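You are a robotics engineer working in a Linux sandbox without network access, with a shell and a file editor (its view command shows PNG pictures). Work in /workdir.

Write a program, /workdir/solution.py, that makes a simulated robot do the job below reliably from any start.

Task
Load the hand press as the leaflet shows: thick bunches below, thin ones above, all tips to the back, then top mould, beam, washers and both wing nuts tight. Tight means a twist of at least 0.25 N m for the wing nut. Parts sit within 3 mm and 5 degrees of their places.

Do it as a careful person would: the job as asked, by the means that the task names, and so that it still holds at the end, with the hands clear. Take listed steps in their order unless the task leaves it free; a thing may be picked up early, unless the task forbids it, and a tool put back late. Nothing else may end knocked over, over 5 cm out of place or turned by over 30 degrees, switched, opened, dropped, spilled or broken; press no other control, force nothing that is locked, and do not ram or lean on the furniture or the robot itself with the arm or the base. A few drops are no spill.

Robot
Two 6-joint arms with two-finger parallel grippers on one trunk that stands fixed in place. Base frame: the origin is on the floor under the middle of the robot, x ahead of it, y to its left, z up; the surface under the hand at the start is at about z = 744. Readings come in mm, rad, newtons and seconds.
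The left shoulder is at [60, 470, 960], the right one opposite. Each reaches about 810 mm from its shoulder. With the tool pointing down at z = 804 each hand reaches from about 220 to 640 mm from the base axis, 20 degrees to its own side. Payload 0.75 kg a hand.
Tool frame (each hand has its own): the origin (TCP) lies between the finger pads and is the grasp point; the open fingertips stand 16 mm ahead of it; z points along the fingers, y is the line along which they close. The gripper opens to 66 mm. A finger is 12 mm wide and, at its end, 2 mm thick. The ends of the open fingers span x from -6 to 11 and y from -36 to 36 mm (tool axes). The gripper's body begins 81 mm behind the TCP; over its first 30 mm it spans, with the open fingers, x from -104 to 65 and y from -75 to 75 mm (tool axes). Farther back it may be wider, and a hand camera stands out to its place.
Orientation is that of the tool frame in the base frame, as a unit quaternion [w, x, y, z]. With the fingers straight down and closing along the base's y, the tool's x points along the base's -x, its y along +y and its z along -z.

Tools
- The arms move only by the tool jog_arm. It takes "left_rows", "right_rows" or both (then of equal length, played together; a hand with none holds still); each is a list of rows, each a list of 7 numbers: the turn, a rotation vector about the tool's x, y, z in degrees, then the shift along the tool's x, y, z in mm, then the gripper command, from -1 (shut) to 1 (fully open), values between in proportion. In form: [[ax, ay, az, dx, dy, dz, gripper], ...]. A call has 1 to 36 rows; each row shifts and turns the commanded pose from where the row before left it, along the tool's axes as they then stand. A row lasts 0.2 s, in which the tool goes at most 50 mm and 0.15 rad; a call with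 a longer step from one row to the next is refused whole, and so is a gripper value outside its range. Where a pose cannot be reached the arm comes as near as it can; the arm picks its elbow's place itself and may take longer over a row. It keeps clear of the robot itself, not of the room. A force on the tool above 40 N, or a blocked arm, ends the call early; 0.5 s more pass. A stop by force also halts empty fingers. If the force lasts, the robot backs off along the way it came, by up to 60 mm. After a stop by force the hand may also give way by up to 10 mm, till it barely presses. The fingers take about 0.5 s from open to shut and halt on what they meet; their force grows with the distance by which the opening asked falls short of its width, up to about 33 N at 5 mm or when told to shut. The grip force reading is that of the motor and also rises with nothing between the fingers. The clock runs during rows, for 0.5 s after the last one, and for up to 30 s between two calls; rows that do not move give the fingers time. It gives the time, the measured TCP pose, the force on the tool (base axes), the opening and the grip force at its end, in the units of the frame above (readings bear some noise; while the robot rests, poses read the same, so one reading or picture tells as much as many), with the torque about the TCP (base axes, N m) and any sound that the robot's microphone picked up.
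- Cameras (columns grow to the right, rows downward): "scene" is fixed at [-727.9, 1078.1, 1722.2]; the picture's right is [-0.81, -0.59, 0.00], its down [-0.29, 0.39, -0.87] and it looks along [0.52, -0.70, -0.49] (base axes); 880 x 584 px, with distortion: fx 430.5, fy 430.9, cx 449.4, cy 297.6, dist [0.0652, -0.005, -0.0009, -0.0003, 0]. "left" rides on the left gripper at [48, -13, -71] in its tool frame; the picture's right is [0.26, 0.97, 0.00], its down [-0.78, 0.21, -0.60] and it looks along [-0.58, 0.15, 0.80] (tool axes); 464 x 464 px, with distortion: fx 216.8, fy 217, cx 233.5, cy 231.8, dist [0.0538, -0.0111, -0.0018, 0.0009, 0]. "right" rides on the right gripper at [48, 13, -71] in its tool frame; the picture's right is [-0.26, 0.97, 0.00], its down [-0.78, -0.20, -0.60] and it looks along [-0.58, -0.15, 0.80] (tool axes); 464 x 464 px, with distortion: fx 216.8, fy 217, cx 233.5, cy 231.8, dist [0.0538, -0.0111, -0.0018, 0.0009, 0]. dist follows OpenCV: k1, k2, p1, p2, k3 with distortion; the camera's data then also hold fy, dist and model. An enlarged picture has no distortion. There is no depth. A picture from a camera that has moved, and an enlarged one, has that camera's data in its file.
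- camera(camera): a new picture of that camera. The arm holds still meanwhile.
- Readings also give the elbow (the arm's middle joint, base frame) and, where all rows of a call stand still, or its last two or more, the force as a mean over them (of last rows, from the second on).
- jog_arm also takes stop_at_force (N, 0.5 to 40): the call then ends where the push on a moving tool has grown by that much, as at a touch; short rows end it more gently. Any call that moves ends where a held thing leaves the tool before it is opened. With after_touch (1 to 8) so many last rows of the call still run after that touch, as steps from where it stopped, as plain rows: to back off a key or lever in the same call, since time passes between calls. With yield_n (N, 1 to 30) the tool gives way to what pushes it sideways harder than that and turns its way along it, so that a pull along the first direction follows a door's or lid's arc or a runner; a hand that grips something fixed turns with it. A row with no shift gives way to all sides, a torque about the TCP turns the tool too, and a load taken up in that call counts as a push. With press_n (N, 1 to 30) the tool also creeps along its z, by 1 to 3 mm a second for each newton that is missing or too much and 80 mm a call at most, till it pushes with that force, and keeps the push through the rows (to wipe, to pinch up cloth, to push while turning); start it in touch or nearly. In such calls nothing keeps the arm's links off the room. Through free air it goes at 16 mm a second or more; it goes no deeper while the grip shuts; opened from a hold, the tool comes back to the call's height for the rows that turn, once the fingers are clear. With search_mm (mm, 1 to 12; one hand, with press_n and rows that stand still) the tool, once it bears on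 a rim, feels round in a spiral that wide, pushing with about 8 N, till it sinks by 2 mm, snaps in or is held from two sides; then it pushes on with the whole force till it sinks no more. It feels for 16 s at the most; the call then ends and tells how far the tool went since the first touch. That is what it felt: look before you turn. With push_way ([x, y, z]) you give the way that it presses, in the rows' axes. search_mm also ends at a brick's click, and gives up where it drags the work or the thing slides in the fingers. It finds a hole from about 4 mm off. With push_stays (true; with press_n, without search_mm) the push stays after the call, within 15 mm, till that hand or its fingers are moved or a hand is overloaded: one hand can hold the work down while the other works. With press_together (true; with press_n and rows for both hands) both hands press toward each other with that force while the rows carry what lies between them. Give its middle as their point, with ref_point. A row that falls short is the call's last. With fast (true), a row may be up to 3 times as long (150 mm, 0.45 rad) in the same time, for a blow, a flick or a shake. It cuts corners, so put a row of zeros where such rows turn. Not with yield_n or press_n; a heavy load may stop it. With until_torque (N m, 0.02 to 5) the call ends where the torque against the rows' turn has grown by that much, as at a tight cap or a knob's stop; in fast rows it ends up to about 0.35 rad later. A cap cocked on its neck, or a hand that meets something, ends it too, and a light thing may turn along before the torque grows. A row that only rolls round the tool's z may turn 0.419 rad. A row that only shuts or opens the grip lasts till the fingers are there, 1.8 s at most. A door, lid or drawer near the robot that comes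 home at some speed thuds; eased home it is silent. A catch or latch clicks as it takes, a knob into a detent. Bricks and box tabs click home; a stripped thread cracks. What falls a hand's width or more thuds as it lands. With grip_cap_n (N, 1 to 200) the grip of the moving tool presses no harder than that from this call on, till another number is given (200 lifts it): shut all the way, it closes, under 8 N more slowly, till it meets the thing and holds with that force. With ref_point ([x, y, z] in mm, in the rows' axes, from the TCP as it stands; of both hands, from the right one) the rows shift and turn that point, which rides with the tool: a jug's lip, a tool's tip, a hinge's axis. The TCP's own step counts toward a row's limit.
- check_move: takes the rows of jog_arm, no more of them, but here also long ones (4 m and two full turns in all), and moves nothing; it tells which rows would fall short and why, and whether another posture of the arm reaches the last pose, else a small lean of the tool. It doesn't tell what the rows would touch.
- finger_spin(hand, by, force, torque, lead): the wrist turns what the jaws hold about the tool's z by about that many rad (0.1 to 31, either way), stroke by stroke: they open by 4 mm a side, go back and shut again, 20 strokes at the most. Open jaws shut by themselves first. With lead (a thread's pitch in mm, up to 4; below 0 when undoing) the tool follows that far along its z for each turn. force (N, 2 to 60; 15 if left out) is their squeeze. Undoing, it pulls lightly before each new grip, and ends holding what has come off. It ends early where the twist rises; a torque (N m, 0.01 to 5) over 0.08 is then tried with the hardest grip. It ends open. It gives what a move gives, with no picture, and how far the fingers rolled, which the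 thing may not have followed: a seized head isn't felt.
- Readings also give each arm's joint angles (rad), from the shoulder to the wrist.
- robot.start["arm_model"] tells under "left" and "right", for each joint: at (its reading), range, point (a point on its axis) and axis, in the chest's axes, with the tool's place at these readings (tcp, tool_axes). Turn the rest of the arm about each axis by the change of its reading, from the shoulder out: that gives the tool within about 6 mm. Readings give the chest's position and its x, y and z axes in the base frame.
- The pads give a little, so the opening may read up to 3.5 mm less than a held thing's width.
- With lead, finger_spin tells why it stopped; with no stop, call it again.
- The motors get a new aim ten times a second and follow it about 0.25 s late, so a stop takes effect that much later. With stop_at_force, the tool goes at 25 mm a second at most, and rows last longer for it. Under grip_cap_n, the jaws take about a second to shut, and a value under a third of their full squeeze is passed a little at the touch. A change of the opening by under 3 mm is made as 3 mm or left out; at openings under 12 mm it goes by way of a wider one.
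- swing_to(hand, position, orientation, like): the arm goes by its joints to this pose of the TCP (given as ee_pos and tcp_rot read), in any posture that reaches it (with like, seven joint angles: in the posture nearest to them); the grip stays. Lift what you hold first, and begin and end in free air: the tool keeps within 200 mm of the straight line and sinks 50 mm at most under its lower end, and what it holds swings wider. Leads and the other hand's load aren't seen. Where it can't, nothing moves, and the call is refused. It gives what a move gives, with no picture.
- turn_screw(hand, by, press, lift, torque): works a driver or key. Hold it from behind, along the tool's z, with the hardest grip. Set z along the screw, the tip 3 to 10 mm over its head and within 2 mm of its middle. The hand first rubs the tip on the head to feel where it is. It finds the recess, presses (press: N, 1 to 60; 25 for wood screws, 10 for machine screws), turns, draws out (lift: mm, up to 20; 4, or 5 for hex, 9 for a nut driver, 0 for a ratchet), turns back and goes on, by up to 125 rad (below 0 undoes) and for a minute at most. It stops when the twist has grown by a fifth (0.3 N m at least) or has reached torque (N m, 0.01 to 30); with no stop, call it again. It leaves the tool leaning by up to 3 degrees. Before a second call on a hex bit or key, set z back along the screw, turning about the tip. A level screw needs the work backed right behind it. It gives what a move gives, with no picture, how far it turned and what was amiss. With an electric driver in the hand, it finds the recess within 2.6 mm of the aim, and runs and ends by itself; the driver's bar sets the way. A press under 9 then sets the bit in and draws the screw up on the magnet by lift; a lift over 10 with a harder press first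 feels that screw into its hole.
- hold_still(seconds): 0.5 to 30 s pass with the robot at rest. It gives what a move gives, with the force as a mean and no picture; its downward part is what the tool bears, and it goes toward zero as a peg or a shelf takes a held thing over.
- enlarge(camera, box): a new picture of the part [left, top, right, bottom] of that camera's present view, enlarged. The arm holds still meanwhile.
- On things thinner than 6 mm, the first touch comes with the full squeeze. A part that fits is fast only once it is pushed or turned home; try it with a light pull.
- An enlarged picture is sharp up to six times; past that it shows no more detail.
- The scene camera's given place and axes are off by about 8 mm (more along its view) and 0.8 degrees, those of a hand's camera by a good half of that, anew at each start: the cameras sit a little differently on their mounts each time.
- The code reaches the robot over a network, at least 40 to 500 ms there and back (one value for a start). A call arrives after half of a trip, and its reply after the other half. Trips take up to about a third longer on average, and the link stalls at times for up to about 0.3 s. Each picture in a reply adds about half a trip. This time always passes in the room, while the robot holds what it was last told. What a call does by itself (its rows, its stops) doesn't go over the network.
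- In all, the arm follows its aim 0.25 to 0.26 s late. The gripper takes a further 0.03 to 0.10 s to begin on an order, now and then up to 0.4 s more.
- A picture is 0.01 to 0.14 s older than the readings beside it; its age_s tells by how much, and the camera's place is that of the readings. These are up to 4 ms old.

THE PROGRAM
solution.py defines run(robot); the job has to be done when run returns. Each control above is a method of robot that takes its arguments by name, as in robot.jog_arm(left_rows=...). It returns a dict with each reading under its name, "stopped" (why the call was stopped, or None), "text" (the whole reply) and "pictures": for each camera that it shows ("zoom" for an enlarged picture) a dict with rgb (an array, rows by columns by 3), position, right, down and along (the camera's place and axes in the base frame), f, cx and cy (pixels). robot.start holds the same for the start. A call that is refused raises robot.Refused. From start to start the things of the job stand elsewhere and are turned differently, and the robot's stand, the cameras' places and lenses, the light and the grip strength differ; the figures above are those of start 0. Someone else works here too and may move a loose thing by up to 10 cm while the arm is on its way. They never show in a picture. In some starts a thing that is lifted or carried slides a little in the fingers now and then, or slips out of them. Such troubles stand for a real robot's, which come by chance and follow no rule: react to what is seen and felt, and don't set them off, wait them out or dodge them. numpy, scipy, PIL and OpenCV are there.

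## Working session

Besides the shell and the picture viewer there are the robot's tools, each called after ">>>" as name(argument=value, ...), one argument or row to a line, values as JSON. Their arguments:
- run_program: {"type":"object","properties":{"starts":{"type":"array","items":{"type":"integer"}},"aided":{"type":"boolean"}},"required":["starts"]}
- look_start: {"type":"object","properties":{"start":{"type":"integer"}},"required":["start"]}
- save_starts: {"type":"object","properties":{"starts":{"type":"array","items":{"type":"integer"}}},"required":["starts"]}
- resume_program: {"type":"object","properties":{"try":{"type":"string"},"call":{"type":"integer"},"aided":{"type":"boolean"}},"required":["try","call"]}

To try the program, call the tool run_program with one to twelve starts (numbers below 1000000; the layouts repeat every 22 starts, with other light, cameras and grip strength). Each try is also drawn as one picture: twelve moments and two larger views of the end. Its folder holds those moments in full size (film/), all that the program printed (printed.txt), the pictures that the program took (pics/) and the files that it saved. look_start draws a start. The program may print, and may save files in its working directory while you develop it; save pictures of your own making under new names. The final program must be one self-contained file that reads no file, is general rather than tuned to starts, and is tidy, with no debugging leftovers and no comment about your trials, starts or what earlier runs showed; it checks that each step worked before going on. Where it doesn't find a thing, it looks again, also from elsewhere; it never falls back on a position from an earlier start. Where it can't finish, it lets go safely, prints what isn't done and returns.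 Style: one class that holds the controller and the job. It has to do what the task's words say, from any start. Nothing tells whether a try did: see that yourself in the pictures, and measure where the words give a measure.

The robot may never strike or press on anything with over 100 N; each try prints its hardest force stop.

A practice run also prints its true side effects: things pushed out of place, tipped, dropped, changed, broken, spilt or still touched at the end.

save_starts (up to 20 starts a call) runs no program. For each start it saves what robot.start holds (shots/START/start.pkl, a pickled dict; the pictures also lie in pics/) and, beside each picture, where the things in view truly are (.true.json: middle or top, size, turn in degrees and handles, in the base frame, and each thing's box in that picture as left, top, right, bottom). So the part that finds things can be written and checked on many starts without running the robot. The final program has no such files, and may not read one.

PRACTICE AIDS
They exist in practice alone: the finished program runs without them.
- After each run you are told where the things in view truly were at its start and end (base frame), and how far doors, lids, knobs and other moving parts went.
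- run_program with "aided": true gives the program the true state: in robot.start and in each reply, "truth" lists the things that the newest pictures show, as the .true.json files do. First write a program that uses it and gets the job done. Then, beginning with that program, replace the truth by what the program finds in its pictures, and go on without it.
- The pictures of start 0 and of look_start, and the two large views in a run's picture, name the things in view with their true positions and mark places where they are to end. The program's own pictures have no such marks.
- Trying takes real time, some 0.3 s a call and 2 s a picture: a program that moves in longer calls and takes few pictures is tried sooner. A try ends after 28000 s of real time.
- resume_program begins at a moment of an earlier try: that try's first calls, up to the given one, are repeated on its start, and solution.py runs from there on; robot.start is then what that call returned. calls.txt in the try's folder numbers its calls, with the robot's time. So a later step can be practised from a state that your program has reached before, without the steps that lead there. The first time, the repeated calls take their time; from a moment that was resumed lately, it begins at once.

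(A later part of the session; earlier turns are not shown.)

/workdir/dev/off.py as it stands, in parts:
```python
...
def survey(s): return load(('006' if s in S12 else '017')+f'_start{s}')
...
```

```bash
cd /workdir/dev && cat parts/40_fit.py parts/45_find.py parts/50_plan.py parts/60_survey.py parts/70_grasp.py
```

```text
    # ------------------------------------------------------------------ fitting edges

    @staticmethod
    def hidden(points, eye, solids):
        """Which points are hidden from the eye by one of the solids."""
        hidden = np.zeros(len(points), bool)
        for body in solids:
            near = points @ body.planes[:, :3].T + body.planes[:, 3] + 0.4
            far = body.planes[:, :3] @ eye + body.planes[:, 3] + 0.4
            doubtful = ~np.any((near > 0) & (far > 0), 1)
            if doubtful.any():
                near = near[doubtful]
                share = near / (near - far + 1e-9)
                hidden[doubtful] |= np.where(near > 0, share, 0).max(1) < np.where(far > 0, share, 1).min(1)
        return hidden

    def shown_edges(self, view, thing, pose):
        """The edge samples that a view can show: their places, pixels and outward normals."""
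        edges = thing.shape.edges
        points = apply(pose, edges[:, :3])
        along, walls = edges[:, 3:6] @ pose[:3, :3].T, edges[:, 6:9] @ pose[:3, :3].T
        to_eye = view.pose[:3, 3] - points
        points = points + edges[:, 9:] * unit(np.cross(along, to_eye))
        pixels = self.project(view, points)
        normals = unit(self.project(view, points + 0.1 * along) - pixels)[:, ::-1] * [-1, 1]
        face = np.sum(to_eye * walls, 1) <= 0
        wall = np.sum(to_eye * np.cross(walls, along), 1) > 0
        width = np.abs(np.sum((self.project(view, points + walls) - pixels) * normals, 1))
        shown = (face ^ wall) | (face & wall & (width > 3.5 * view.blur) & (thing.kind not in TINTED))
        shown &= sample(view.free, pixels[None], cv2.INTER_NEAREST)[0] > 0
        shown[shown] = ~self.hidden(points[shown], view.pose[:3, 3], view.blockers
                                    + placed(thing.shape.solids, pose) + thing.screens)
        return points[shown], pixels[shown], normals[shown]

    def probe(self, view, thing, pose, reach):
        """The picture's contrast across each shown edge, and how the edge moves with the pose."""
        points, pixels, normals = self.shown_edges(view, thing, pose)
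        if len(points) < 6:
            return None
        scale = view.focal[0] / np.median((points - view.pose[:3, 3]) @ view.pose[:3, 2])
        span = max(2 * view.blur, reach * scale)
        steps = np.arange(-span - 2 * view.blur, span + 2.1 * view.blur, 0.5 * view.blur)
        line = pixels[:, None] + steps[:, None] * normals[:, None]
        aside = 2 * view.blur * normals[:, None, ::-1] * [-1, 1]
        profile = sum(sample(view.light, line + k * aside, cv2.INTER_CUBIC) for k in (-1, 0, 1)) / 3
        if thing.kind in TINTED:
            tint = np.log(np.abs(profile) + 0.001) @ thing.shape.tint / 2
            tint = np.minimum(tint, np.percentile(tint[:, steps < 0], 80))
            rise = 80 * np.maximum(tint[:, :-3] - tint[:, 3:], 0)
        else:
            profile *= 128 / np.sqrt(np.abs(profile).mean(1, keepdims=True) + 0.01)
            rise = norm(profile[:, 3:] - profile[:, :-3])
        rise *= sample(view.free, line[:, 1:-2])
        shifts = self.project(view, points[:, None] + 0.1 * np.eye(3)) - pixels[:, None]
        slopes = 10 * np.sum(shifts * normals[:, None], 2)
        return Record(rise=rise, steps=(steps[3:] + steps[:-3]) / 2, span=span, scale=scale,
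                      slopes=np.hstack([slopes, np.cross(points - pose[:3, 3], slopes)]))

    @staticmethod
    def nearest_edges(probe):
        """How far from each sample the picture has an edge, and whether it has one."""
        rise, steps, inner = probe.rise, probe.steps, probe.rise[:, 1:-1]
        peaks = (inner >= rise[:, :-2]) & (inner >= rise[:, 2:]) & (inner > 9)
        best = 1 + np.argmax(peaks * np.sqrt(inner) * np.exp(-(steps[1:-1] / probe.span) ** 2 / 2), 1)
        before, top, after = (rise[np.arange(len(best)), best + k] for k in (-1, 0, 1))
        fine = (steps[1] - steps[0]) / 2 * (before - after) / np.minimum(before - 2 * top + after, -1e-3)
        return np.where(peaks.any(1), steps[best] + fine, 0), peaks.any(1)

    def search(self, thing, pose, views, spread, reach=20):
        """The pose near a rough one at which most of a thing's edges meet contrast."""
        probes = [probe for view in views if (probe := self.probe(view, thing, pose, reach))]
        if not probes:
            return pose
        steps, dice = np.linspace(-reach, reach, 81), np.random.default_rng(0)
        rise = np.array([np.interp(steps * p.scale, p.steps, row) for p in probes for row in p.rise])
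        chosen = dice.permutation(len(rise))[:900]
        slopes = np.vstack([p.slopes / p.scale for p in probes])[chosen] * 40 / reach
        merit = 1 / (1 + (25 / (rise[chosen] + 1e-3)) ** 2)
        best = np.zeros((1, 6))
        for share in (1, 0.5, 0.25, 0.12, 0.06):
            tries = dice.normal(best[dice.integers(len(best), size=1500)], share * np.array(spread))
            soft = cv2.GaussianBlur(merit, (0, 1), 3 * share) - 0.5 * cv2.GaussianBlur(merit, (0, 1), 10)
            columns = np.clip(tries @ slopes.T + 40.5, 0, 80).astype(int)
            best = tries[np.argsort(-soft[np.arange(len(soft)), columns].sum(1))[:25]]
        return moved(pose, best[0, :3], best[0, 3:])

    def edge_terms(self, view, thing, pose, reach):
        """The normal equations that one view gives for a thing's pose, and how many edges it met."""
        probe = self.probe(view, thing, pose, reach)
        if not probe:
            return Record(stiff=np.zeros((6, 6)), pull=np.zeros(6), met=0, shown=0)
        miss, found = self.nearest_edges(probe)
        weight = found / (1 + (2.5 * miss / probe.span) ** 2) / (0.5 + 0.2 * probe.scale) ** 2
        return Record(stiff=probe.slopes.T * weight @ probe.slopes, pull=probe.slopes.T * weight @ miss,
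                      met=np.sum(found & (np.abs(miss) < probe.span / 2)), shown=len(miss))

    def fit(self, thing, pose, views, spread, reaches=(3, 2, 1, 1)):
        """Moves a pose till a thing's edges lie on those in the views.

        `spread` says how far the pose may be off. The result holds the pose, the share of the
        shown edges that were met, their number, and the covariance of the pose.
        """
        spread = np.r_[spread, np.tile(VIEW_SPREAD, len(views))]
        state = np.zeros(len(spread))
        for reach in reaches:
            stiff, pull, met, shown = np.diag(spread ** -2.0), -state / spread ** 2, 0, 0
            for k, view in enumerate(views):
                link = np.eye(6, len(state))
                link[:, 6 * k + 6:6 * k + 12] = lever(pose[:3, 3] - view.pose[:3, 3])
                terms = self.edge_terms(view, thing, moved(pose, *np.split(link @ state, 2)), reach)
                stiff, pull = stiff + link.T @ terms.stiff @ link, pull + link.T @ terms.pull
                met, shown = met + terms.met, shown + terms.shown
            state += np.linalg.solve(stiff, pull)
        return Record(pose=moved(pose, state[:3], state[3:6]), share=met / max(shown, 1), met=met,
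                      merit=met - 2 * (shown - met),                      doubt=np.linalg.inv(stiff)[:6, :6])

    # ------------------------------------------------------------------ finding things

    def top_view(self, views, height, step, xs=(120, 900), ys=(-760, 800)):
        """The places of a level grid, and its colours in the views that are nearest to it."""
        places = np.stack(np.broadcast_arrays(np.arange(*xs, step), np.arange(*ys, step)[:, None],
                                              height), -1)
        colours, weights = 1e-6 * np.array(MAT), 1e-6
        for view in views:
            pixels = self.project(view, places)
            weight = (sample(view.free, pixels, cv2.INTER_NEAREST)
                      * (300 / norm(places - view.pose[:3, 3])) ** 10)[..., None]
            colours, weights = colours + weight * sample(view.rgb, pixels), weights + weight
        return places, (colours / weights).astype(np.float32)

    @staticmethod
    def match_patches(shape, places, colours, foot):
        """The pose at which a flat thing's coloured patches best match a top view."""
        step = places[0, 1, 0] - places[0, 0, 0]
        reach = int((np.hypot(*shape.patches[0][1:3]) + 20) / step)
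        grid = np.stack(np.meshgrid(*[step * np.arange(-reach, reach + 1)] * 2), -1)
        grey = colours.mean(2, keepdims=True)
        padded = cv2.copyMakeBorder(colours - 0.6 * grey, *[reach] * 4, cv2.BORDER_REPLICATE)
        padded += np.random.default_rng(0).normal(0, 4, padded.shape).astype(np.float32)
        found, upright = [], shape is SHAPES["leaflet"]
        for yaw in np.radians(np.arange(-120, -56, 4) if upright else np.arange(-180, 0, 4)):
            local = grid @ rot_z(yaw)[:2, :2]
            model, mask = np.full((*grid.shape[:2], 3), MAT, np.float32), np.zeros(grid.shape[:2], bool)
            for x, half_x, half_y, colour in shape.patches:
                outside = (np.abs(local - (x, 0)) - (half_x, half_y)).max(2)
                model += np.clip(0.5 - outside / step, 0, 1)[..., None] * (colour - model)
                mask |= outside < 16
            if upright:
                mask &= local[..., 1] < 0
            model -= 0.6 * model.mean(2, keepdims=True)
            scores = cv2.matchTemplate(padded, model, cv2.TM_CCOEFF_NORMED, mask=mask.astype(np.uint8))
            _, score, _, (column, row) = cv2.minMaxLoc(scores)
            found.append((score, frame([*places[row, column, :2], foot], rot_z(yaw))))
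        return max(found, key=lambda f: f[0])[1]

    def find_flat(self, thing, views, places, colours):
        """Finds a large flat thing in a top view from which the known ones are painted out."""
        colours = colours.copy()
        for other in self.things:
            if other is not thing and other.kind in FLAT:
                local = apply(inverse(other.pose), places)[..., :2]
                for body in other.shape.solids:
                    low, high = body.corners.min(0)[:2] - 4, body.corners.max(0)[:2] + 4
                    colours[np.all((local > low) & (local < high), 2)] = MAT
        pose = self.match_patches(thing.shape, places, colours, self.table)
        return self.fit(thing, self.search(thing, pose, views, ROUGH), views, ROUGH)

    def spots(self, shape, places, colours, foot, count):
        """The poses at which a top view best shows a blot of a small thing's size and colour."""
        step, (radius, half) = places[0, 1, 0] - places[0, 0, 0], shape.spot
        reach, tint = int((half + 10) / step), np.log(colours + 8) @ np.float32(shape.tint)
        grid = np.stack(np.meshgrid(*[step * np.arange(-reach, reach + 1)] * 2), -1)
        yaws, scores = np.radians(np.arange(0, 180, 5 if half > radius else 180)), []
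        for yaw in yaws:
            local = grid @ rot_z(yaw)[:2, :2]
            outside = norm(np.maximum(np.abs(local) - (0, half - radius), 0)) - radius
            quarters = [np.all(local * signs >= 0, 2) for signs in product((1, -1), repeat=2)]
            parts = [(quarter & (outside < -1), quarter & (outside > 1) & (outside < 8)) for quarter in quarters]
            contrasts = [cv2.filter2D(tint, -1, inner / inner.sum() - ring / ring.sum()) for inner, ring in parts]
            scores.append((np.mean(contrasts, 0) + np.min(contrasts, 0)) / 2)
        best, turn, poses = np.max(scores, 0), yaws[np.argmax(scores, 0)], []
        while len(poses) < count and best.max() > 0.3:
            cell = np.unravel_index(best.argmax(), best.shape)
            poses.append(frame([*places[cell][:2], foot], rot_z(turn[cell])))
            self.dbg.append(best.max())  #DBG
            best[np.all(np.abs(apply(inverse(poses[-1]), places)[..., :2]) < (radius + 6, half + 10), 2)] = 0
        return poses

    def nearest_views(self, views, place, count=5):
        """The views that show a place largest."""
        showing = [view for view in views
                   if sample(view.free, self.project(view, [[place]]), cv2.INTER_NEAREST).any()]
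        return sorted(showing, key=lambda view: norm(view.pose[:3, 3] - place) / view.focal[0])[:count]

    def find_small(self, kind, views, places, colours, foot, count):
        """Fits of a small kind of thing to its likeliest spots, the best first."""
        thing, fits = Thing(kind, None), []
        shape, thing.screens = thing.shape, self.obstacles([t for t in self.things if t.kind not in FLAT])
        for spot in self.spots(shape, places, colours, foot, count):
            near = self.nearest_views(views, spot[:3, 3])
            fit = max((self.fit(thing, self.search(thing, spot @ rest, near, shape.loose, 12), near, shape.loose)
                       for rest in shape.rests), key=lambda fit: fit.merit)
            points = apply(fit.pose, shape.skin)
            fit.room = min(self.clearance(points, thing.screens), points[:, 2].min() - self.table)
            fit.spot = self.dbg.pop(0)  #DBG
            fits.append(fit)
        return fits

    # ------------------------------------------------------------------ keeping clear

    def obstacles(self, skip=()):
        """The solids of all things that are not in a hand."""
        skip = [*skip, *(arm.held for arm in self.arms.values())]
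        return [body for thing in self.things if thing not in skip
                for body in placed(thing.shape.solids, thing.pose)]

    @staticmethod
    def clearance(points, obstacles, enough=40.0):
        """How near the points come to the obstacles."""
        middle = points.mean(0)
        size = norm(points - middle).max()
        return min([enough] + [distance(body, points).min() for body in obstacles
                               if distance(body, middle) - size < enough])

    @staticmethod
    def hand_solids(tool, opening):
        return [*placed([FINGER], tool @ frame(Y * opening / 2)),
                *placed([FINGER], tool @ frame(-Y * opening / 2, np.diag([1, -1, 1]))), *placed(PALM, tool)]

    @staticmethod
    def fingers(opening):
        finger = FINGER_SKIN + Y * opening / 2
        return np.vstack([finger, finger * [1, -1, 1]])

    def arm_solids(self, hand):
        _, points, axes = self.chain(hand, self.arms[hand].q)
        along = unit(points[3] - points[2])
        forearm = frame(points[2], np.column_stack([np.cross(axes[2], along), axes[2], along]))
        return self.hand_solids(self.tool(hand), self.opening(hand)) + placed([FOREARM_SOLID], forearm)

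    def arm_room(self, hand, q, opening, obstacles):
        """The free room round an arm. Its bulky parts need more of it than its fingers."""
        tool = self.tool_at(hand, q)
        read, joints, _ = self.chain(hand, q)
        fingers, palm = apply(tool, self.fingers(opening)), apply(tool, PALM_SKIN)
        return min(self.clearance(fingers, obstacles), 3 * (fingers[:, 2].min() - self.table),
                   self.clearance(palm, obstacles) - 4, palm[:, 2].min() - self.table - 4,
                   distance(PLATFORM, apply(read, np.vstack([PALM_SKIN, self.fingers(opening)]))).min(),
                   self.clearance(np.linspace(*joints[2:4], 7), obstacles, 90) - 50,
                   norm(palm[:, :2] - joints[0, :2]).min() - 85)

    def travel_room(self, hand, q, obstacles):
        """The free room round an arm and what it holds."""
        arm = self.arms[hand]
        least = self.arm_room(hand, q, max(arm.grip, self.opening(hand)), obstacles)
        if arm.held:
            load = apply(self.tool_at(hand, q) @ arm.hold, arm.held.shape.skin)
            least = min(least, self.clearance(load, [*obstacles, PLATFORM]), load[:, 2].min() - self.table)
        return least

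    def raised(self, hand, q, rise):
        """Joint angles with the tool that much higher, drawn in where the reach needs it."""
        tool = self.tool_at(hand, q)
        inward = unit((self.arms[hand].shoulder - tool[:3, 3]) * [1, 1, 0])
        for draw in (0, 0.25, 0.5, 1):
            higher = self.solve(hand, moved(tool, rise * (Z + draw * inward)), q[4])
            if higher is not None and np.abs(higher - q).max() < 1.2:
                return higher
        return q

    def route(self, hand, goal):
        """A path through free air to these joint angles, over whatever stands in the way."""
        start, obstacles = self.arms[hand].q, self.obstacles() + self.arm_solids(OTHER[hand])
        ends = [(self.chain(hand, q)[0], self.travel_room(hand, q, obstacles)) for q in (start, goal)]
        for first, second, draw in ROUTES:
            stops = [self.raised(hand, start, first), self.raised(hand, goal, second)]
            stops = [start, stops[0], np.mean(stops, 0) + draw * np.array([0, -1, 0.8, 0, 0.2, 0]),
                     stops[1], goal]
            path = [q for a, b in zip(stops, stops[1:]) if np.abs(a - b).max() > 1e-4
                    for q in self.joint_line(hand, a, b)] or [goal]
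            if all(self.travel_room(hand, q, obstacles)
                   >= min(25, *(room - 3 + 0.15 * norm(gap(end, self.chain(hand, q)[0])[:3])
                                for end, room in ends)) for q in path):
                return path
        raise Trouble("no free way for the arm")

    def travel(self, hand, goal):
        self.follow({hand: self.route(hand, goal)}, rest=2)

    def face(self, hand, target, range_, side=Z):
        """Turns a hand's camera on a place, as nearly from the given side as it can."""
        arm, options = self.arms[hand], []
        obstacles = self.obstacles() + self.arm_solids(OTHER[hand])
        turns = np.radians(np.arange(0, 360, 30))
        for lean in np.radians([0, 15, 30, 45, 60]):
            for bearing in turns if lean else turns[:1]:
                for roll in turns:
                    for far in (1, 1.3, 1.7):
                        pose = frame(target, pointing(bearing, lean, roll)) @ frame((-35, 0, 70 - far * range_))
                        q = self.solve(hand, pose)
                        if q is not None and q[4] > 0.3:
                            options.append((4 * norm(pose[:3, 2] + side) + 3 * far
                                            + 0.3 * np.abs(q - arm.q).sum(), q))
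        arm.grip = OPEN
        for _, q in sorted(options, key=lambda option: option[0]):
            if self.travel_room(hand, q, obstacles) > 30:
                return self.travel(hand, q)
        raise Trouble("no place to look from")

    # ------------------------------------------------------------------ the survey

    def look_round(self):
        """Pictures of the whole table from both hands."""
        views = []
        for x, y, z, bearing, lean, roll in SURVEY:
            goals = {hand: self.solve(hand, frame((x, y * side, z), pointing(
                *np.radians([bearing * side, lean, roll * side])))) for hand, side in SIDE.items()}
            count = max(self.row_count(hand, self.arms[hand].q, goals[hand]) for hand in HANDS)
            self.follow({hand: self.joint_line(hand, self.arms[hand].q, goals[hand], count)
                         for hand in HANDS}, rest=2)
            views += [self.look(hand) for hand in HANDS]
        return views

    def take_stock(self, views):
        seen = self.sightings(views)
        self.calibrate(views, seen, np.repeat([20, 8, 3, 1, 0.6], 5))
        for view in views:
            view.free = self.past_fingers(view)
        places, colours = self.top_view(views, self.table + 22, 5.0)
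        for kind in ("middle mould", "press", "top mould", "beam"):
            thing = Thing(kind, None)
            pose = self.find_flat(thing, views, places, colours).pose
            if not self.things:
                self.table = pose[2, 3]
            thing.pose = level(pose, self.table)
            self.things.append(thing)
        self.calibrate(views, seen, [0.6] * 6, self.things)
        self.middle, self.press, self.top, self.beam = self.things
        for kind in ("leaflet", "board", "rack", "rack"):
            near = self.press.pose[0, 3] if kind == "leaflet" else 120
            places, colours = self.top_view(views, self.table + 6, 5.0, (near, near + 780))
            thing = Thing(kind, None)
            thing.pose = level(self.find_flat(thing, views, places, colours).pose, self.table)
            self.things.append(thing)

    # ------------------------------------------------------------------ planning grasps

    def strain(self, hand, q):
        """How awkward a posture is: near a joint's limit, stretched out, or with a straight wrist."""
        limits = self.arms[hand].limits
        margins = np.r_[q - limits[:, 0] - 0.08, limits[:, 1] - q - 0.08, q[2] - 0.3, abs(q[4]) - 0.15]
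        return np.sum(12 * np.exp(-margins / 0.07))

    def access(self, hand, hold, poses, obstacles, rise):
        """The best of some poses of a thing for a hand to come down on a hold, with its cost."""
        options, best = [], Record(cost=np.inf)
        for pose, flex in product(poses, (1, -1)):
            tool = pose @ hold.pose
            q = self.solve(hand, tool, flex) if tool[2, 2] < -0.3 and abs(tool[2, 1]) < 0.55 else None
            over = None if q is None else self.solve(hand, moved(tool, rise * Z), flex)
            if over is not None and np.abs(over - q).max() < 1.2:
                options.append((hold.cost + 20 * tool[2, 1] ** 2
                                + max(self.strain(hand, q), self.strain(hand, over)), q, over, pose))
        for cost, q, over, pose in sorted(options, key=lambda option: option[0]):
            if cost >= best.cost:
                break
            room = min(self.arm_room(hand, k, hold.wide, obstacles) for k in (q, (q + over) / 2, over))
            if room > -2 and cost + 8 / (room + 2) < best.cost:
                best = Record(cost=cost + 8 / (room + 2), hand=hand, hold=hold, pose=pose,
                              tool=pose @ hold.pose, q=q, over=over, room=room)
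        return best
```

```bash
cd /workdir/dev && cat build.py dbg.py dry.py off.py v1.py c1.py c12.py t6.py; ls /tmp/*.pkl; ls ../runs
```

```text
import sys,glob,pickle,zlib,base64
def source(): return ''.join(open(f).read() for f in sorted(glob.glob('/workdir/dev/parts/*.py')))
if __name__=='__main__':
    s=source()
    if len(sys.argv)>1:
        s+=open('/workdir/dev/dbg.py').read()+'\nSTATE=None\n'
        if len(sys.argv)>2:
            m=pickle.load(open(f'/workdir/runs/{sys.argv[2]}/log.pkl','rb'))['marks'][sys.argv[3]]
            s+='STATE=%r\n'%base64.b64encode(zlib.compress(m)); print('resume at call',pickle.loads(m)['ncall'])
        s+=open(sys.argv[1]).read()
    compile(s,'solution.py','exec'); open('/workdir/solution.py','w').write(s)


import pickle, time, traceback, base64, zlib
np.set_printoptions(precision=2, suppress=True, linewidth=200)
class Dbg(PressLoader):
    def __init__(s, robot, state=None):
        s.ncall = 0; s.log = []; s.vlog = []; s.txt = open('log.txt', 'w'); s.marks = {}
        if state is None: super().__init__(robot)
        else:
            s.__dict__.update(pickle.loads(zlib.decompress(base64.b64decode(state)))); s.robot = robot; unpack(s)
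    def call(s, name, **k):
        t = time.time(); r = super().call(name, **k); s.ncall += 1
        s.log.append(dict(n=s.ncall, name=name, k={a: b for a, b in k.items() if 'rows' not in a}, wall=time.time() - t, r={a: b for a, b in r.items() if a not in ('pictures', 'text')}, q={h: s.arms[h].q.copy() for h in HANDS}, cmd={h: s.arms[h].command.copy() for h in HANDS}))
        if r.get('stopped'): s.say('STOPPED', r['stopped'])
        odd = {a: b for a, b in r.items() if not a.startswith(('left_', 'right_', 'chest', 'clock', 'truth', 'text', 'pictures', 'stopped', 'taken')) and 'joints allow' not in a}
        if odd and name != 'enlarge': s.say('ODD', odd)
        if 'truth' in r: s.truth = r['truth']
        return r
    def make_view(s, hand, picture):
        v = super().make_view(hand, picture); v.n = s.ncall
        d = {a: b for a, b in v.__dict__.items() if a not in ('light', 'free')}; d['rgb'] = cv2.imencode('.jpg', v.rgb, [cv2.IMWRITE_JPEG_QUALITY, 96, cv2.IMWRITE_JPEG_SAMPLING_FACTOR, cv2.IMWRITE_JPEG_SAMPLING_FACTOR_444])[1]; d['things'] = [(t.kind, t.pose.copy()) for t in s.things]; s.vlog.append(d); return v
    def say(s, *a): print('[%d %.0fs]' % (s.ncall, s.reading['clock']), *a, file=s.txt, flush=True)
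    def mark(s, name):
        D = {k: v for k, v in s.__dict__.items() if k not in ('robot', 'log', 'vlog', 'txt', 'marks')}
        s.marks[name] = pickle.dumps(pack(D)); s.say('MARK', name)
    def finish(s, **extra):
        pickle.dump(dict(log=s.log, views=s.vlog, marks=s.marks, start=s.robot.start, **extra), open('log.pkl', 'wb'))
def session(robot, body):
    d = Dbg(robot, STATE)
    if STATE is not None:
        d.reading = dict(robot.start)
    try: body(d)
    except Exception: d.say(traceback.format_exc()); print(traceback.format_exc()[-80:])
    d.finish()
def show(T): return np.r_[T[:3, 3], np.degrees(heading(T[:3, 0])), T[:2, 2] * 1000].round(1)

def pack(D):
    T = D['things']; ix = lambda v: ('#', T.index(v)) if isinstance(v, Thing) else v
    D = {k: ix(v) for k, v in D.items()}; D['things'] = [{k: ix(v) for k, v in vars(t).items() if k not in ('shape', 'screens')} for t in T]
    D['arms'] = {h: Record(**{k: ix(v) for k, v in vars(a).items()}) for h, a in D['arms'].items()}; return D
def unpack(s):
    T = [Thing(t['kind'], t['pose']) for t in s.things]
    for t, u in zip(T, s.things): t.__dict__.update(u)
    s.things = T
    for o in [s, *T, *s.arms.values()]:
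        for k, v in list(vars(o).items()):
            if isinstance(v, tuple) and len(v) == 2 and isinstance(v[0], str) and v[0] == '#': setattr(o, k, T[v[1]])
def get(d, kind): return [t for t in d.things if t.kind == kind][0]
def ball(c, r): return np.array(c) + r * np.r_[np.eye(3), -np.eye(3)]
def lag(d, h='left'): a = d.arms[h]; T, p, x = d.chain(h, a.q); return (np.linalg.solve(np.vstack([np.cross(x, T[:3, 3] - p).T, x.T]), gap(T, a.command)) * 1000).round(0)
def tell(d, name): d.say([(t['centre'], t['yaw'], t['tilt']) for t in getattr(d, 'truth', []) if name in t['name']])
def state(d, tag, h='left'): d.say(tag, d.tool(h)[:3, 3] - Z * d.table, 'open', d.opening(h), d.reading[h + '_grasp_force'], 'lag', lag(d, h), 'F', d.reading[h + '_wrist_force'], d.reading[h + '_ft_torque'])
"""python3 dry.py : runs ../solution.py's body with a kinematic stand-in (needs a STATE)"""
import os; os.environ['OPENBLAS_NUM_THREADS']='1'; os.chdir('/tmp')
exec(compile(open('/workdir/solution.py').read(),'/workdir/solution.py','exec'))
class Dry(Dbg):
    def call(s,name,**k): s.ncall+=1; return dict(stopped=None,text='')
    def follow(s,paths,**k):
        for h,p in paths.items(): assert all(q is not None for q in p); s.arms[h].q=p[-1]
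        s.ncall+=1
    def set_grip(s,h,o,*a,**k): s.arms[h].grip=o; s.reading[h+'_opening']=o
    def look(s,h): return s.prepare(Record(hand=h,q=s.arms[h].q,rgb=np.zeros((464,464,3),np.uint8),opening=s.opening(h),blockers=[],**vars(s.lens(h))))
    def zoom(s,h,p): return s.look(h)
    def say(s,*a): print('[%d]'%s.ncall,*a)
d=Dry(None,STATE); d.vlog=[{}]; body(d)
"""offline helpers: from off import *"""
import os; os.environ['OPENBLAS_NUM_THREADS']='1'
import build, sys, glob, json, types
open('/tmp/sol_%d.py'%os.getpid(),'w').write(build.source()); exec(compile(build.source(),'/tmp/sol_%d.py'%os.getpid(),'exec'))
import pickle, time
from plot import *
np.set_printoptions(precision=2,suppress=True,linewidth=200)
def load(run):
    L=pickle.load(open(f'/workdir/runs/{run}/log.pkl','rb'))
    L['views']=[Record(**dict({'blockers':[],**v},rgb=cv2.imdecode(v['rgb'],1))) for v in L['views']]; return L
def fresh(start): return PressLoader(Record(start=start))
def restore(L,name):
    d=PressLoader.__new__(PressLoader); d.__dict__.update(pickle.loads(L['marks'][name])); unpack(d); return d
S12=[0,1,2,3,4,5,6,8,11,12,14,17]
S20=list(range(20))
def survey(s): return load(('006' if s in S12 else '017')+f'_start{s}')
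def cal(s):
    L=survey(s); d=fresh(L['start']); V,D=pickle.load(open(f'/tmp/cal{s}.pkl','rb')); d.__dict__.update(D); unpack(d); return d,[d.prepare(v) for v in V],L

def overlay(d,v,items,scale=1.0):
    im=cv2.resize(v.rgb[...,::-1],None,fx=scale,fy=scale,interpolation=cv2.INTER_CUBIC if scale>1 else cv2.INTER_AREA)
    for th,pose in items:
        _,U,N=d.shown_edges(v,th,pose)
        for u in U: cv2.circle(im,tuple(np.round(((u+.5)*scale-.5)*8).astype(int)),6,(255,255,0),-1,cv2.LINE_AA,3)
    return im
def show(T): return np.r_[T[:3,3],np.degrees(heading(T[:3,0])),T[:2,2]*1000]

def pack(D):
    T = D['things']; ix = lambda v: ('#', T.index(v)) if isinstance(v, Thing) else v
    D = {k: ix(v) for k, v in D.items()}; D['things'] = [{k: ix(v) for k, v in vars(t).items() if k not in ('shape', 'screens')} for t in T]
    D['arms'] = {h: Record(**{k: ix(v) for k, v in vars(a).items()}) for h, a in D['arms'].items()}; return D
def unpack(s):
    T = [Thing(t['kind'], t['pose']) for t in s.things]
    for t, u in zip(T, s.things): t.__dict__.update(u)
    s.things = T
    for o in [s, *T, *s.arms.values()]:
        for k, v in list(vars(o).items()):
            if isinstance(v, tuple) and len(v) == 2 and isinstance(v[0], str) and v[0] == '#': setattr(o, k, T[v[1]])
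def truth(d,L):
    """true things, shifted into our frame by the big parts"""
    T=L['start']['truth']; names={'middle mould':'middle mould','top mould':'top mould','beam':'press beam'}
    A=np.array([[t for t in T if t['name']==names[th.kind]][0]['centre'][:2] for th in d.things if th.kind in names]); B=np.array([th.pose[:2,3] for th in d.things if th.kind in names])
    return [dict(t,centre=np.array(t['centre'])+np.r_[(B-A).mean(0),0]) for t in T]
from off import *
import os
run=sys.argv[1]; print(open(f'../runs/{run}/log.txt').read()[-9000:]); L=load(run); sz=int(sys.argv[2]) if len(sys.argv)>2 else 300
ims=[]
for v in L['views']:
    if v.focal[0]>230:
        im=cv2.resize(v.rgb[...,::-1],(sz,sz),interpolation=cv2.INTER_AREA); cv2.putText(im,str(v.n),(3,14),0,.5,(0,255,255),1); ims.append(im)
if ims: grid(ims,min(len(ims),1800//sz))
from off import *
from multiprocessing import Pool
cv2.setNumThreads(1)
def one(s):
    L=survey(s); d=fresh(L['start']); V=[d.prepare(v) for v in L['views']]; t=time.time()
    d.take_stock(V)
    print(s,'%.1f'%d.table,np.array([d.fit(th,th.pose,V,ROUGH,(1,)).share for th in d.things]),np.std([v.play/VIEW_SPREAD for v in V]).round(2),show(d.things[1].pose)[[0,1,3]].round(),'%.0f'%(time.time()-t))
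    for v in V: del v.light
    pickle.dump((V,pack({k:v for k,v in vars(d).items() if k not in ('robot','reading')})),open(f'/tmp/cal{s}.pkl','wb'))
print(len(FINGER_SKIN),len(PALM_SKIN),{k:len(v.skin) for k,v in SHAPES.items()})
with Pool(2) as p: p.map(one,list(map(int,sys.argv[1:])) or S20)
from off import *
from multiprocessing import Pool
cv2.setNumThreads(1)
def one(s):
    d,V,L=cal(s); T=truth(d,L); t0=time.time(); P,C=d.top_view(V,d.table+14,2.); out=str(s); d.dbg=[]; M=[]; ims=[]
    for k in ('thick bunch','thin bunch'):
        F=d.find_small(k,V,P,C,d.table+4,14); used=[]
        for t in T:
            if t['name']==k: f=min(F,key=lambda f:norm(t['centre']-f.pose[:3,3])); M.append((t,f)); used.append(id(f))
        bad=sorted([f for f in F if id(f) not in used and f.room>-6],key=lambda f:-f.spot*f.met)
        out+=' | good %.0f bad %.0f'%(min(f.spot*f.met for t,f in M if t['name']==k),bad[0].spot*bad[0].met if bad else 0)
    A=np.array([t['centre'] for t,f in M]); B=np.array([f.pose[:3,3] for t,f in M]); w=np.ones(len(A))
    for _ in range(5):
        a,b=w@A/w.sum(),w@B/w.sum(); R=Rotation.align_vectors(B-b,A-a,w)[0]; E=B-b-R.apply(A-a); w=1/(1+norm(E)**2)
    out+=' med %.1f'%np.median(norm(E))
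    for (t,f),e in zip(M,E):
        an=np.degrees(wrap(heading(f.pose[:,1])-np.radians(t['yaw'])))
        if norm(e)>4 or abs(an)>3 or f.room<-6:
            out+=f"\n   {t['name']} {t['centre'].round()} {(e@f.pose[:3,:3]).round(1)} {an:.0f} spot {f.spot:.2f} share {f.share:.2f} {f.met} room {f.room:.1f}"
            v=d.nearest_views(V,t['centre'])[0]; u=d.project(v,t['centre']); im=cv2.getRectSubPix(overlay(d,v,[(Thing(t['name'],None),f.pose)],2),(220,220),tuple(u*2)); cv2.putText(im,str(s),(3,20),0,.7,(0,255,255),2); ims.append(im)
    print(out,flush=True); return ims
with Pool(2) as p: ims=sum(p.map(one,list(map(int,sys.argv[1:])) or S20,1),[])
if ims: grid(ims[:32],8)
def body(d):
    V=[d.make_view(h,d.robot.start['pictures'][h]) for h in HANDS]+d.look_round(); d.take_stock(V); d.mark('surveyed')
    def go(q,n=None):
        n=n or max(d.row_count(h,d.arms[h].q,q) for h in HANDS)
        try: d.follow({h:d.joint_line(h,d.arms[h].q,q,n) for h in HANDS},rest=1)
        except Trouble as e: pass
        return [round(norm(d.reading[h+'_wrist_force'])) for h in HANDS]
    Q=lambda b,e=0: np.array([0,1.25-b/2+e,b,0,.8,0])
    go(Q(1)); d.say([go(Q(b)) for b in (.3,.4,.5,.6,.7,.8,.3,1.2)], [go(Q(.6,e)) for e in (0,-.05,0)],go(Q(.3)),go(Q(.65,-.1)),go(Q(.3)),go(Q(1.2),5))
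def run(robot): session(robot,body)
/tmp/cal0.pkl
/tmp/cal1.pkl
/tmp/cal10.pkl
/tmp/cal11.pkl
/tmp/cal12.pkl
/tmp/cal13.pkl
/tmp/cal14.pkl
/tmp/cal15.pkl
/tmp/cal16.pkl
/tmp/cal17.pkl
/tmp/cal18.pkl
/tmp/cal19.pkl
/tmp/cal2.pkl
/tmp/cal3.pkl
/tmp/cal4.pkl
/tmp/cal5.pkl
/tmp/cal6.pkl
/tmp/cal7.pkl
/tmp/cal8.pkl
/tmp/cal9.pkl
/tmp/flat.pkl
002_start0
003_start0
004_start0
004_start6
005_start0
006_start0
006_start1
006_start11
006_start12
006_start14
006_start17
006_start2
006_start3
006_start4
006_start5
006_start6
006_start8
007_start0
008_start0
008_start11
008_start4
009_start4
010_start4
011_start4
012_start4
013_start4
014_start4
015_start4
016_start4
017_start10
017_start13
017_start15
017_start16
017_start18
017_start19
017_start7
017_start9
```

View /workdir/start0/pics/000_scene.png

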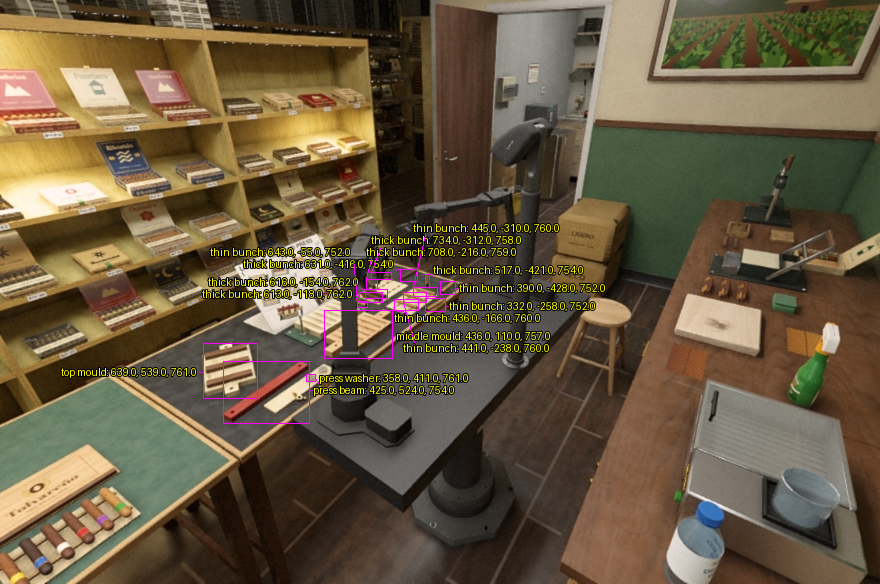

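```bash
cd /workdir/dev && cat c7.py c11.py plot.py c13.py; python3 - <<'E'
from off import *
L=survey(0)
for t in L['start']['truth']: print({k:v for k,v in t.items() if k not in('box',)})
E
```

```text
from off import *
ims=[]
for s in map(int,sys.argv[1:]):
    d,V,L=cal(s); P,C=d.top_view(V,d.table+10,1.7,(150,900),(-700,800))
    im=np.ascontiguousarray(C.astype(np.uint8).transpose(1,0,2)[::-1,::-1,::-1]); cv2.putText(im,str(s),(3,20),0,.7,(0,255,255),2); ims.append(im)
grid(ims,2)
from off import *
ims=[]
for s in map(int,sys.argv[1:]):
    d,V,L=cal(s); st=3.3; P,C=d.top_view(V,d.table+6,st,(150,900),(-700,800))
    im=np.ascontiguousarray(C.clip(0,255).astype(np.uint8).transpose(1,0,2)[::-1,::-1,::-1]); cv2.putText(im,str(s),(3,20),0,.7,(0,255,255),2)
    for t in d.things:
        c=apply(t.pose,t.shape.solids[0].corners); u=np.c_[(P[-1,0,1]-c[:,1])/st,(P[0,-1,0]-c[:,0])/st]
        cv2.polylines(im,[cv2.convexHull((u*8).astype(np.int32))],True,(255,0,255),1,cv2.LINE_AA,3)
    ims.append(im)
grid(ims,4)
import numpy as np, cv2
COL=[(200,0,0),(0,0,220),(0,150,0),(0,140,220),(180,0,180),(0,0,0),(150,150,0),(90,90,90)]
def plot(series,title='',w=300,h=240,line=True):
    im=np.full((h,w,3),255,np.uint8)
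    X=np.concatenate([np.asarray(s[0],float) for s in series]);Y=np.concatenate([np.asarray(s[1],float) for s in series])
    x0,x1,y0,y1=X.min(),X.max()+1e-9,Y.min(),Y.max()+1e-9
    T=lambda x,y:(int(40+(x-x0)/(x1-x0)*(w-50)),int(h-20-(y-y0)/(y1-y0)*(h-40)))
    if y0<0<y1: cv2.line(im,T(x0,0),T(x1,0),(200,200,200))
    if x0<0<x1: cv2.line(im,T(0,y0),T(0,y1),(200,200,200))
    for i,(x,y) in enumerate(series):
        P=[T(a,b) for a,b in zip(x,y)]
        for p in P: cv2.circle(im,p,1 if line else 2,COL[i%8],-1)
        if line: cv2.polylines(im,[np.array(P)],False,COL[i%8],1,cv2.LINE_AA)
    f=lambda t,p:cv2.putText(im,t,p,0,0.38,(0,0,0),1,cv2.LINE_AA)
    f(title,(60,12));f('%.3g'%y1,(0,24));f('%.3g'%y0,(0,h-20));f('%.3g'%x0,(35,h-5));f('%.3g'%x1,(w-40,h-5))
    return im
def grid(ims,n,path='/tmp/m.png'):
    H=max(i.shape[0] for i in ims);W=max(i.shape[1] for i in ims)
    ims=[np.pad(i,((0,H-i.shape[0]),(0,W-i.shape[1]),(0,0))) for i in ims]
    while len(ims)%n: ims.append(ims[0]*0)
    cv2.imwrite(path,np.vstack([np.hstack(ims[i:i+n]) for i in range(0,len(ims),n)]))
from off import *
ims=[]; acc={k:[] for k in BUNCHES}; res={k:[] for k in BUNCHES}
for s in (4,6,10,13,15):
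    d,V,L=cal(s); d.dbg=[]; P,C=d.top_view(V,d.table+14,2.)
    for k in BUNCHES:
        th=Thing(k,None); r=th.shape.radius
        for f in d.find_small(k,V,P,C,d.table+4,10):
            if f.share>.84 and abs(f.pose[2,3]-d.table-8-r)<2 and f.met>200:
                T=level(f.pose,d.table+8+r)
                for v in d.nearest_views(V,T[:3,3],3):
                    g=d.fit(th,T,[v],(1,1,.01,.001,.001,.02),(1,1)); T=g.pose
                    side=unit(np.cross(T[:3,1],v.pose[:3,3]-T[:3,3]))
                    G=T[:3,3]+np.arange(-75,75,.2)[None,:,None]*T[:3,1]+np.arange(-16,16.1,.2)[:,None,None]*side; U=d.project(v,G)
                    if sample(v.free,U).all() and abs(unit(v.pose[:3,3]-T[:3,3])@T[:3,1])<.35: acc[k].append(sample(v.rgb,U,cv2.INTER_CUBIC))
for k in BUNCHES:
    im=np.median(acc[k],0).astype(np.uint8)[...,::-1].copy(); ims.append(im.copy()); print(len(acc[k]))
    for e in SHAPES[k].edges:
        if e[9]>0:
            for sg in (1,-1): cv2.circle(im,(int((e[1]+75)*5),int(round(80+sg*5*e[9]))),1,(255,255,0),-1)
    for y in (-65,65): cv2.line(im,((y+75)*5,70),((y+75)*5,90),(255,255,0))
    ims.append(im)
d,V,L=cal(19); v=V[9]; a=v.rgb[...,::-1]
t=[np.repeat((np.log(v.light+.001)@SHAPES[k].tint/2*100+20).clip(0,255).astype(np.uint8)[...,None],3,2) for k in BUNCHES]
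top=np.vstack([np.hstack(ims[:2]),np.hstack(ims[2:])]); b=np.hstack([a,*t]); cv2.imwrite('/tmp/m.png',np.vstack([top,np.pad(b,((0,0),(0,1500-b.shape[1]),(0,0)))]))
for k in BUNCHES:
    im=np.median(acc[k],0); b=im[...,2]**1.5; r=SHAPES[k].radius; o=[]
    for y in (-55,-20,0,20,26,42,46,50,54,58,61,63,64):
        c=b[:,(y+75)*5-2:(y+75)*5+3].mean(1); lo=b[70:90,300:600].mean(); hi=np.r_[c[12:20],c[-20:-12]].mean(); o.append((y,round(float((c<(lo+hi)/2).sum()/10/r),2)))
    print(o)
{'name': 'middle mould', 'centre': [436.0, 110.0, 757.0], 'size': [344.0, 150.0, 26.0], 'yaw': -85.0, 'tilt': 0, 'foot_top_z': [744.0, 770.0]}
{'name': 'top mould', 'centre': [639.0, 539.0, 761.0], 'size': [300.0, 150.0, 34.0], 'yaw': 154.0, 'tilt': 0, 'foot_top_z': [744.0, 778.0]}
{'name': 'press beam', 'centre': [425.0, 524.0, 754.0], 'size': [300.0, 38.0, 20.0], 'yaw': -84.0, 'tilt': 0, 'foot_top_z': [744.0, 764.0]}
{'name': 'thick bunch', 'centre': [613.0, -118.0, 762.0], 'size': [130.0, 20.0, 20.0], 'yaw': 4.0, 'tilt': 0, 'foot_top_z': [752.0, 772.0]}
{'name': 'thick bunch', 'centre': [616.0, -154.0, 762.0], 'size': [130.0, 20.0, 20.0], 'yaw': 4.0, 'tilt': 0, 'foot_top_z': [752.0, 772.0]}
{'name': 'thick bunch', 'centre': [517.0, -421.0, 754.0], 'size': [130.0, 20.0, 20.0], 'yaw': -53.0, 'tilt': 0, 'foot_top_z': [744.0, 764.0]}
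{'name': 'thick bunch', 'centre': [631.0, -416.0, 754.0], 'size': [130.0, 20.0, 20.0], 'yaw': -88.0, 'tilt': 0, 'foot_top_z': [744.0, 764.0]}
{'name': 'thick bunch', 'centre': [708.0, -216.0, 759.0], 'size': [130.0, 20.0, 20.0], 'yaw': -28.0, 'tilt': 10, 'foot_top_z': [739.0, 779.0]}
{'name': 'thick bunch', 'centre': [734.0, -312.0, 758.0], 'size': [130.0, 20.0, 20.0], 'yaw': 2.0, 'tilt': 6, 'foot_top_z': [741.0, 775.0]}
{'name': 'thin bunch', 'centre': [643.0, -55.0, 752.0], 'size': [130.0, 16.0, 16.0], 'yaw': 3.0, 'tilt': 0, 'foot_top_z': [744.0, 760.0]}
{'name': 'thin bunch', 'centre': [436.0, -166.0, 760.0], 'size': [130.0, 16.0, 16.0], 'yaw': 4.0, 'tilt': 0, 'foot_top_z': [752.0, 768.0]}
{'name': 'thin bunch', 'centre': [332.0, -258.0, 752.0], 'size': [130.0, 16.0, 16.0], 'yaw': -92.0, 'tilt': 0, 'foot_top_z': [744.0, 760.0]}
{'name': 'thin bunch', 'centre': [441.0, -238.0, 760.0], 'size': [130.0, 16.0, 16.0], 'yaw': -176.0, 'tilt': 0, 'foot_top_z': [752.0, 768.0]}
{'name': 'thin bunch', 'centre': [390.0, -428.0, 752.0], 'size': [130.0, 16.0, 16.0], 'yaw': -83.0, 'tilt': 0, 'foot_top_z': [744.0, 760.0]}
{'name': 'thin bunch', 'centre': [445.0, -310.0, 760.0], 'size': [130.0, 16.0, 16.0], 'yaw': 4.0, 'tilt': 0, 'foot_top_z': [752.0, 768.0]}
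{'name': 'press washer', 'centre': [358.0, 411.0, 761.0], 'size': [30.0, 30.0, 2.0], 'yaw': -86.0, 'tilt': 0, 'foot_top_z': [760.0, 762.0]}
```

```bash
cd /workdir/dev && python3 c7.py 0 8 15 19
```

```text
(no output)
```

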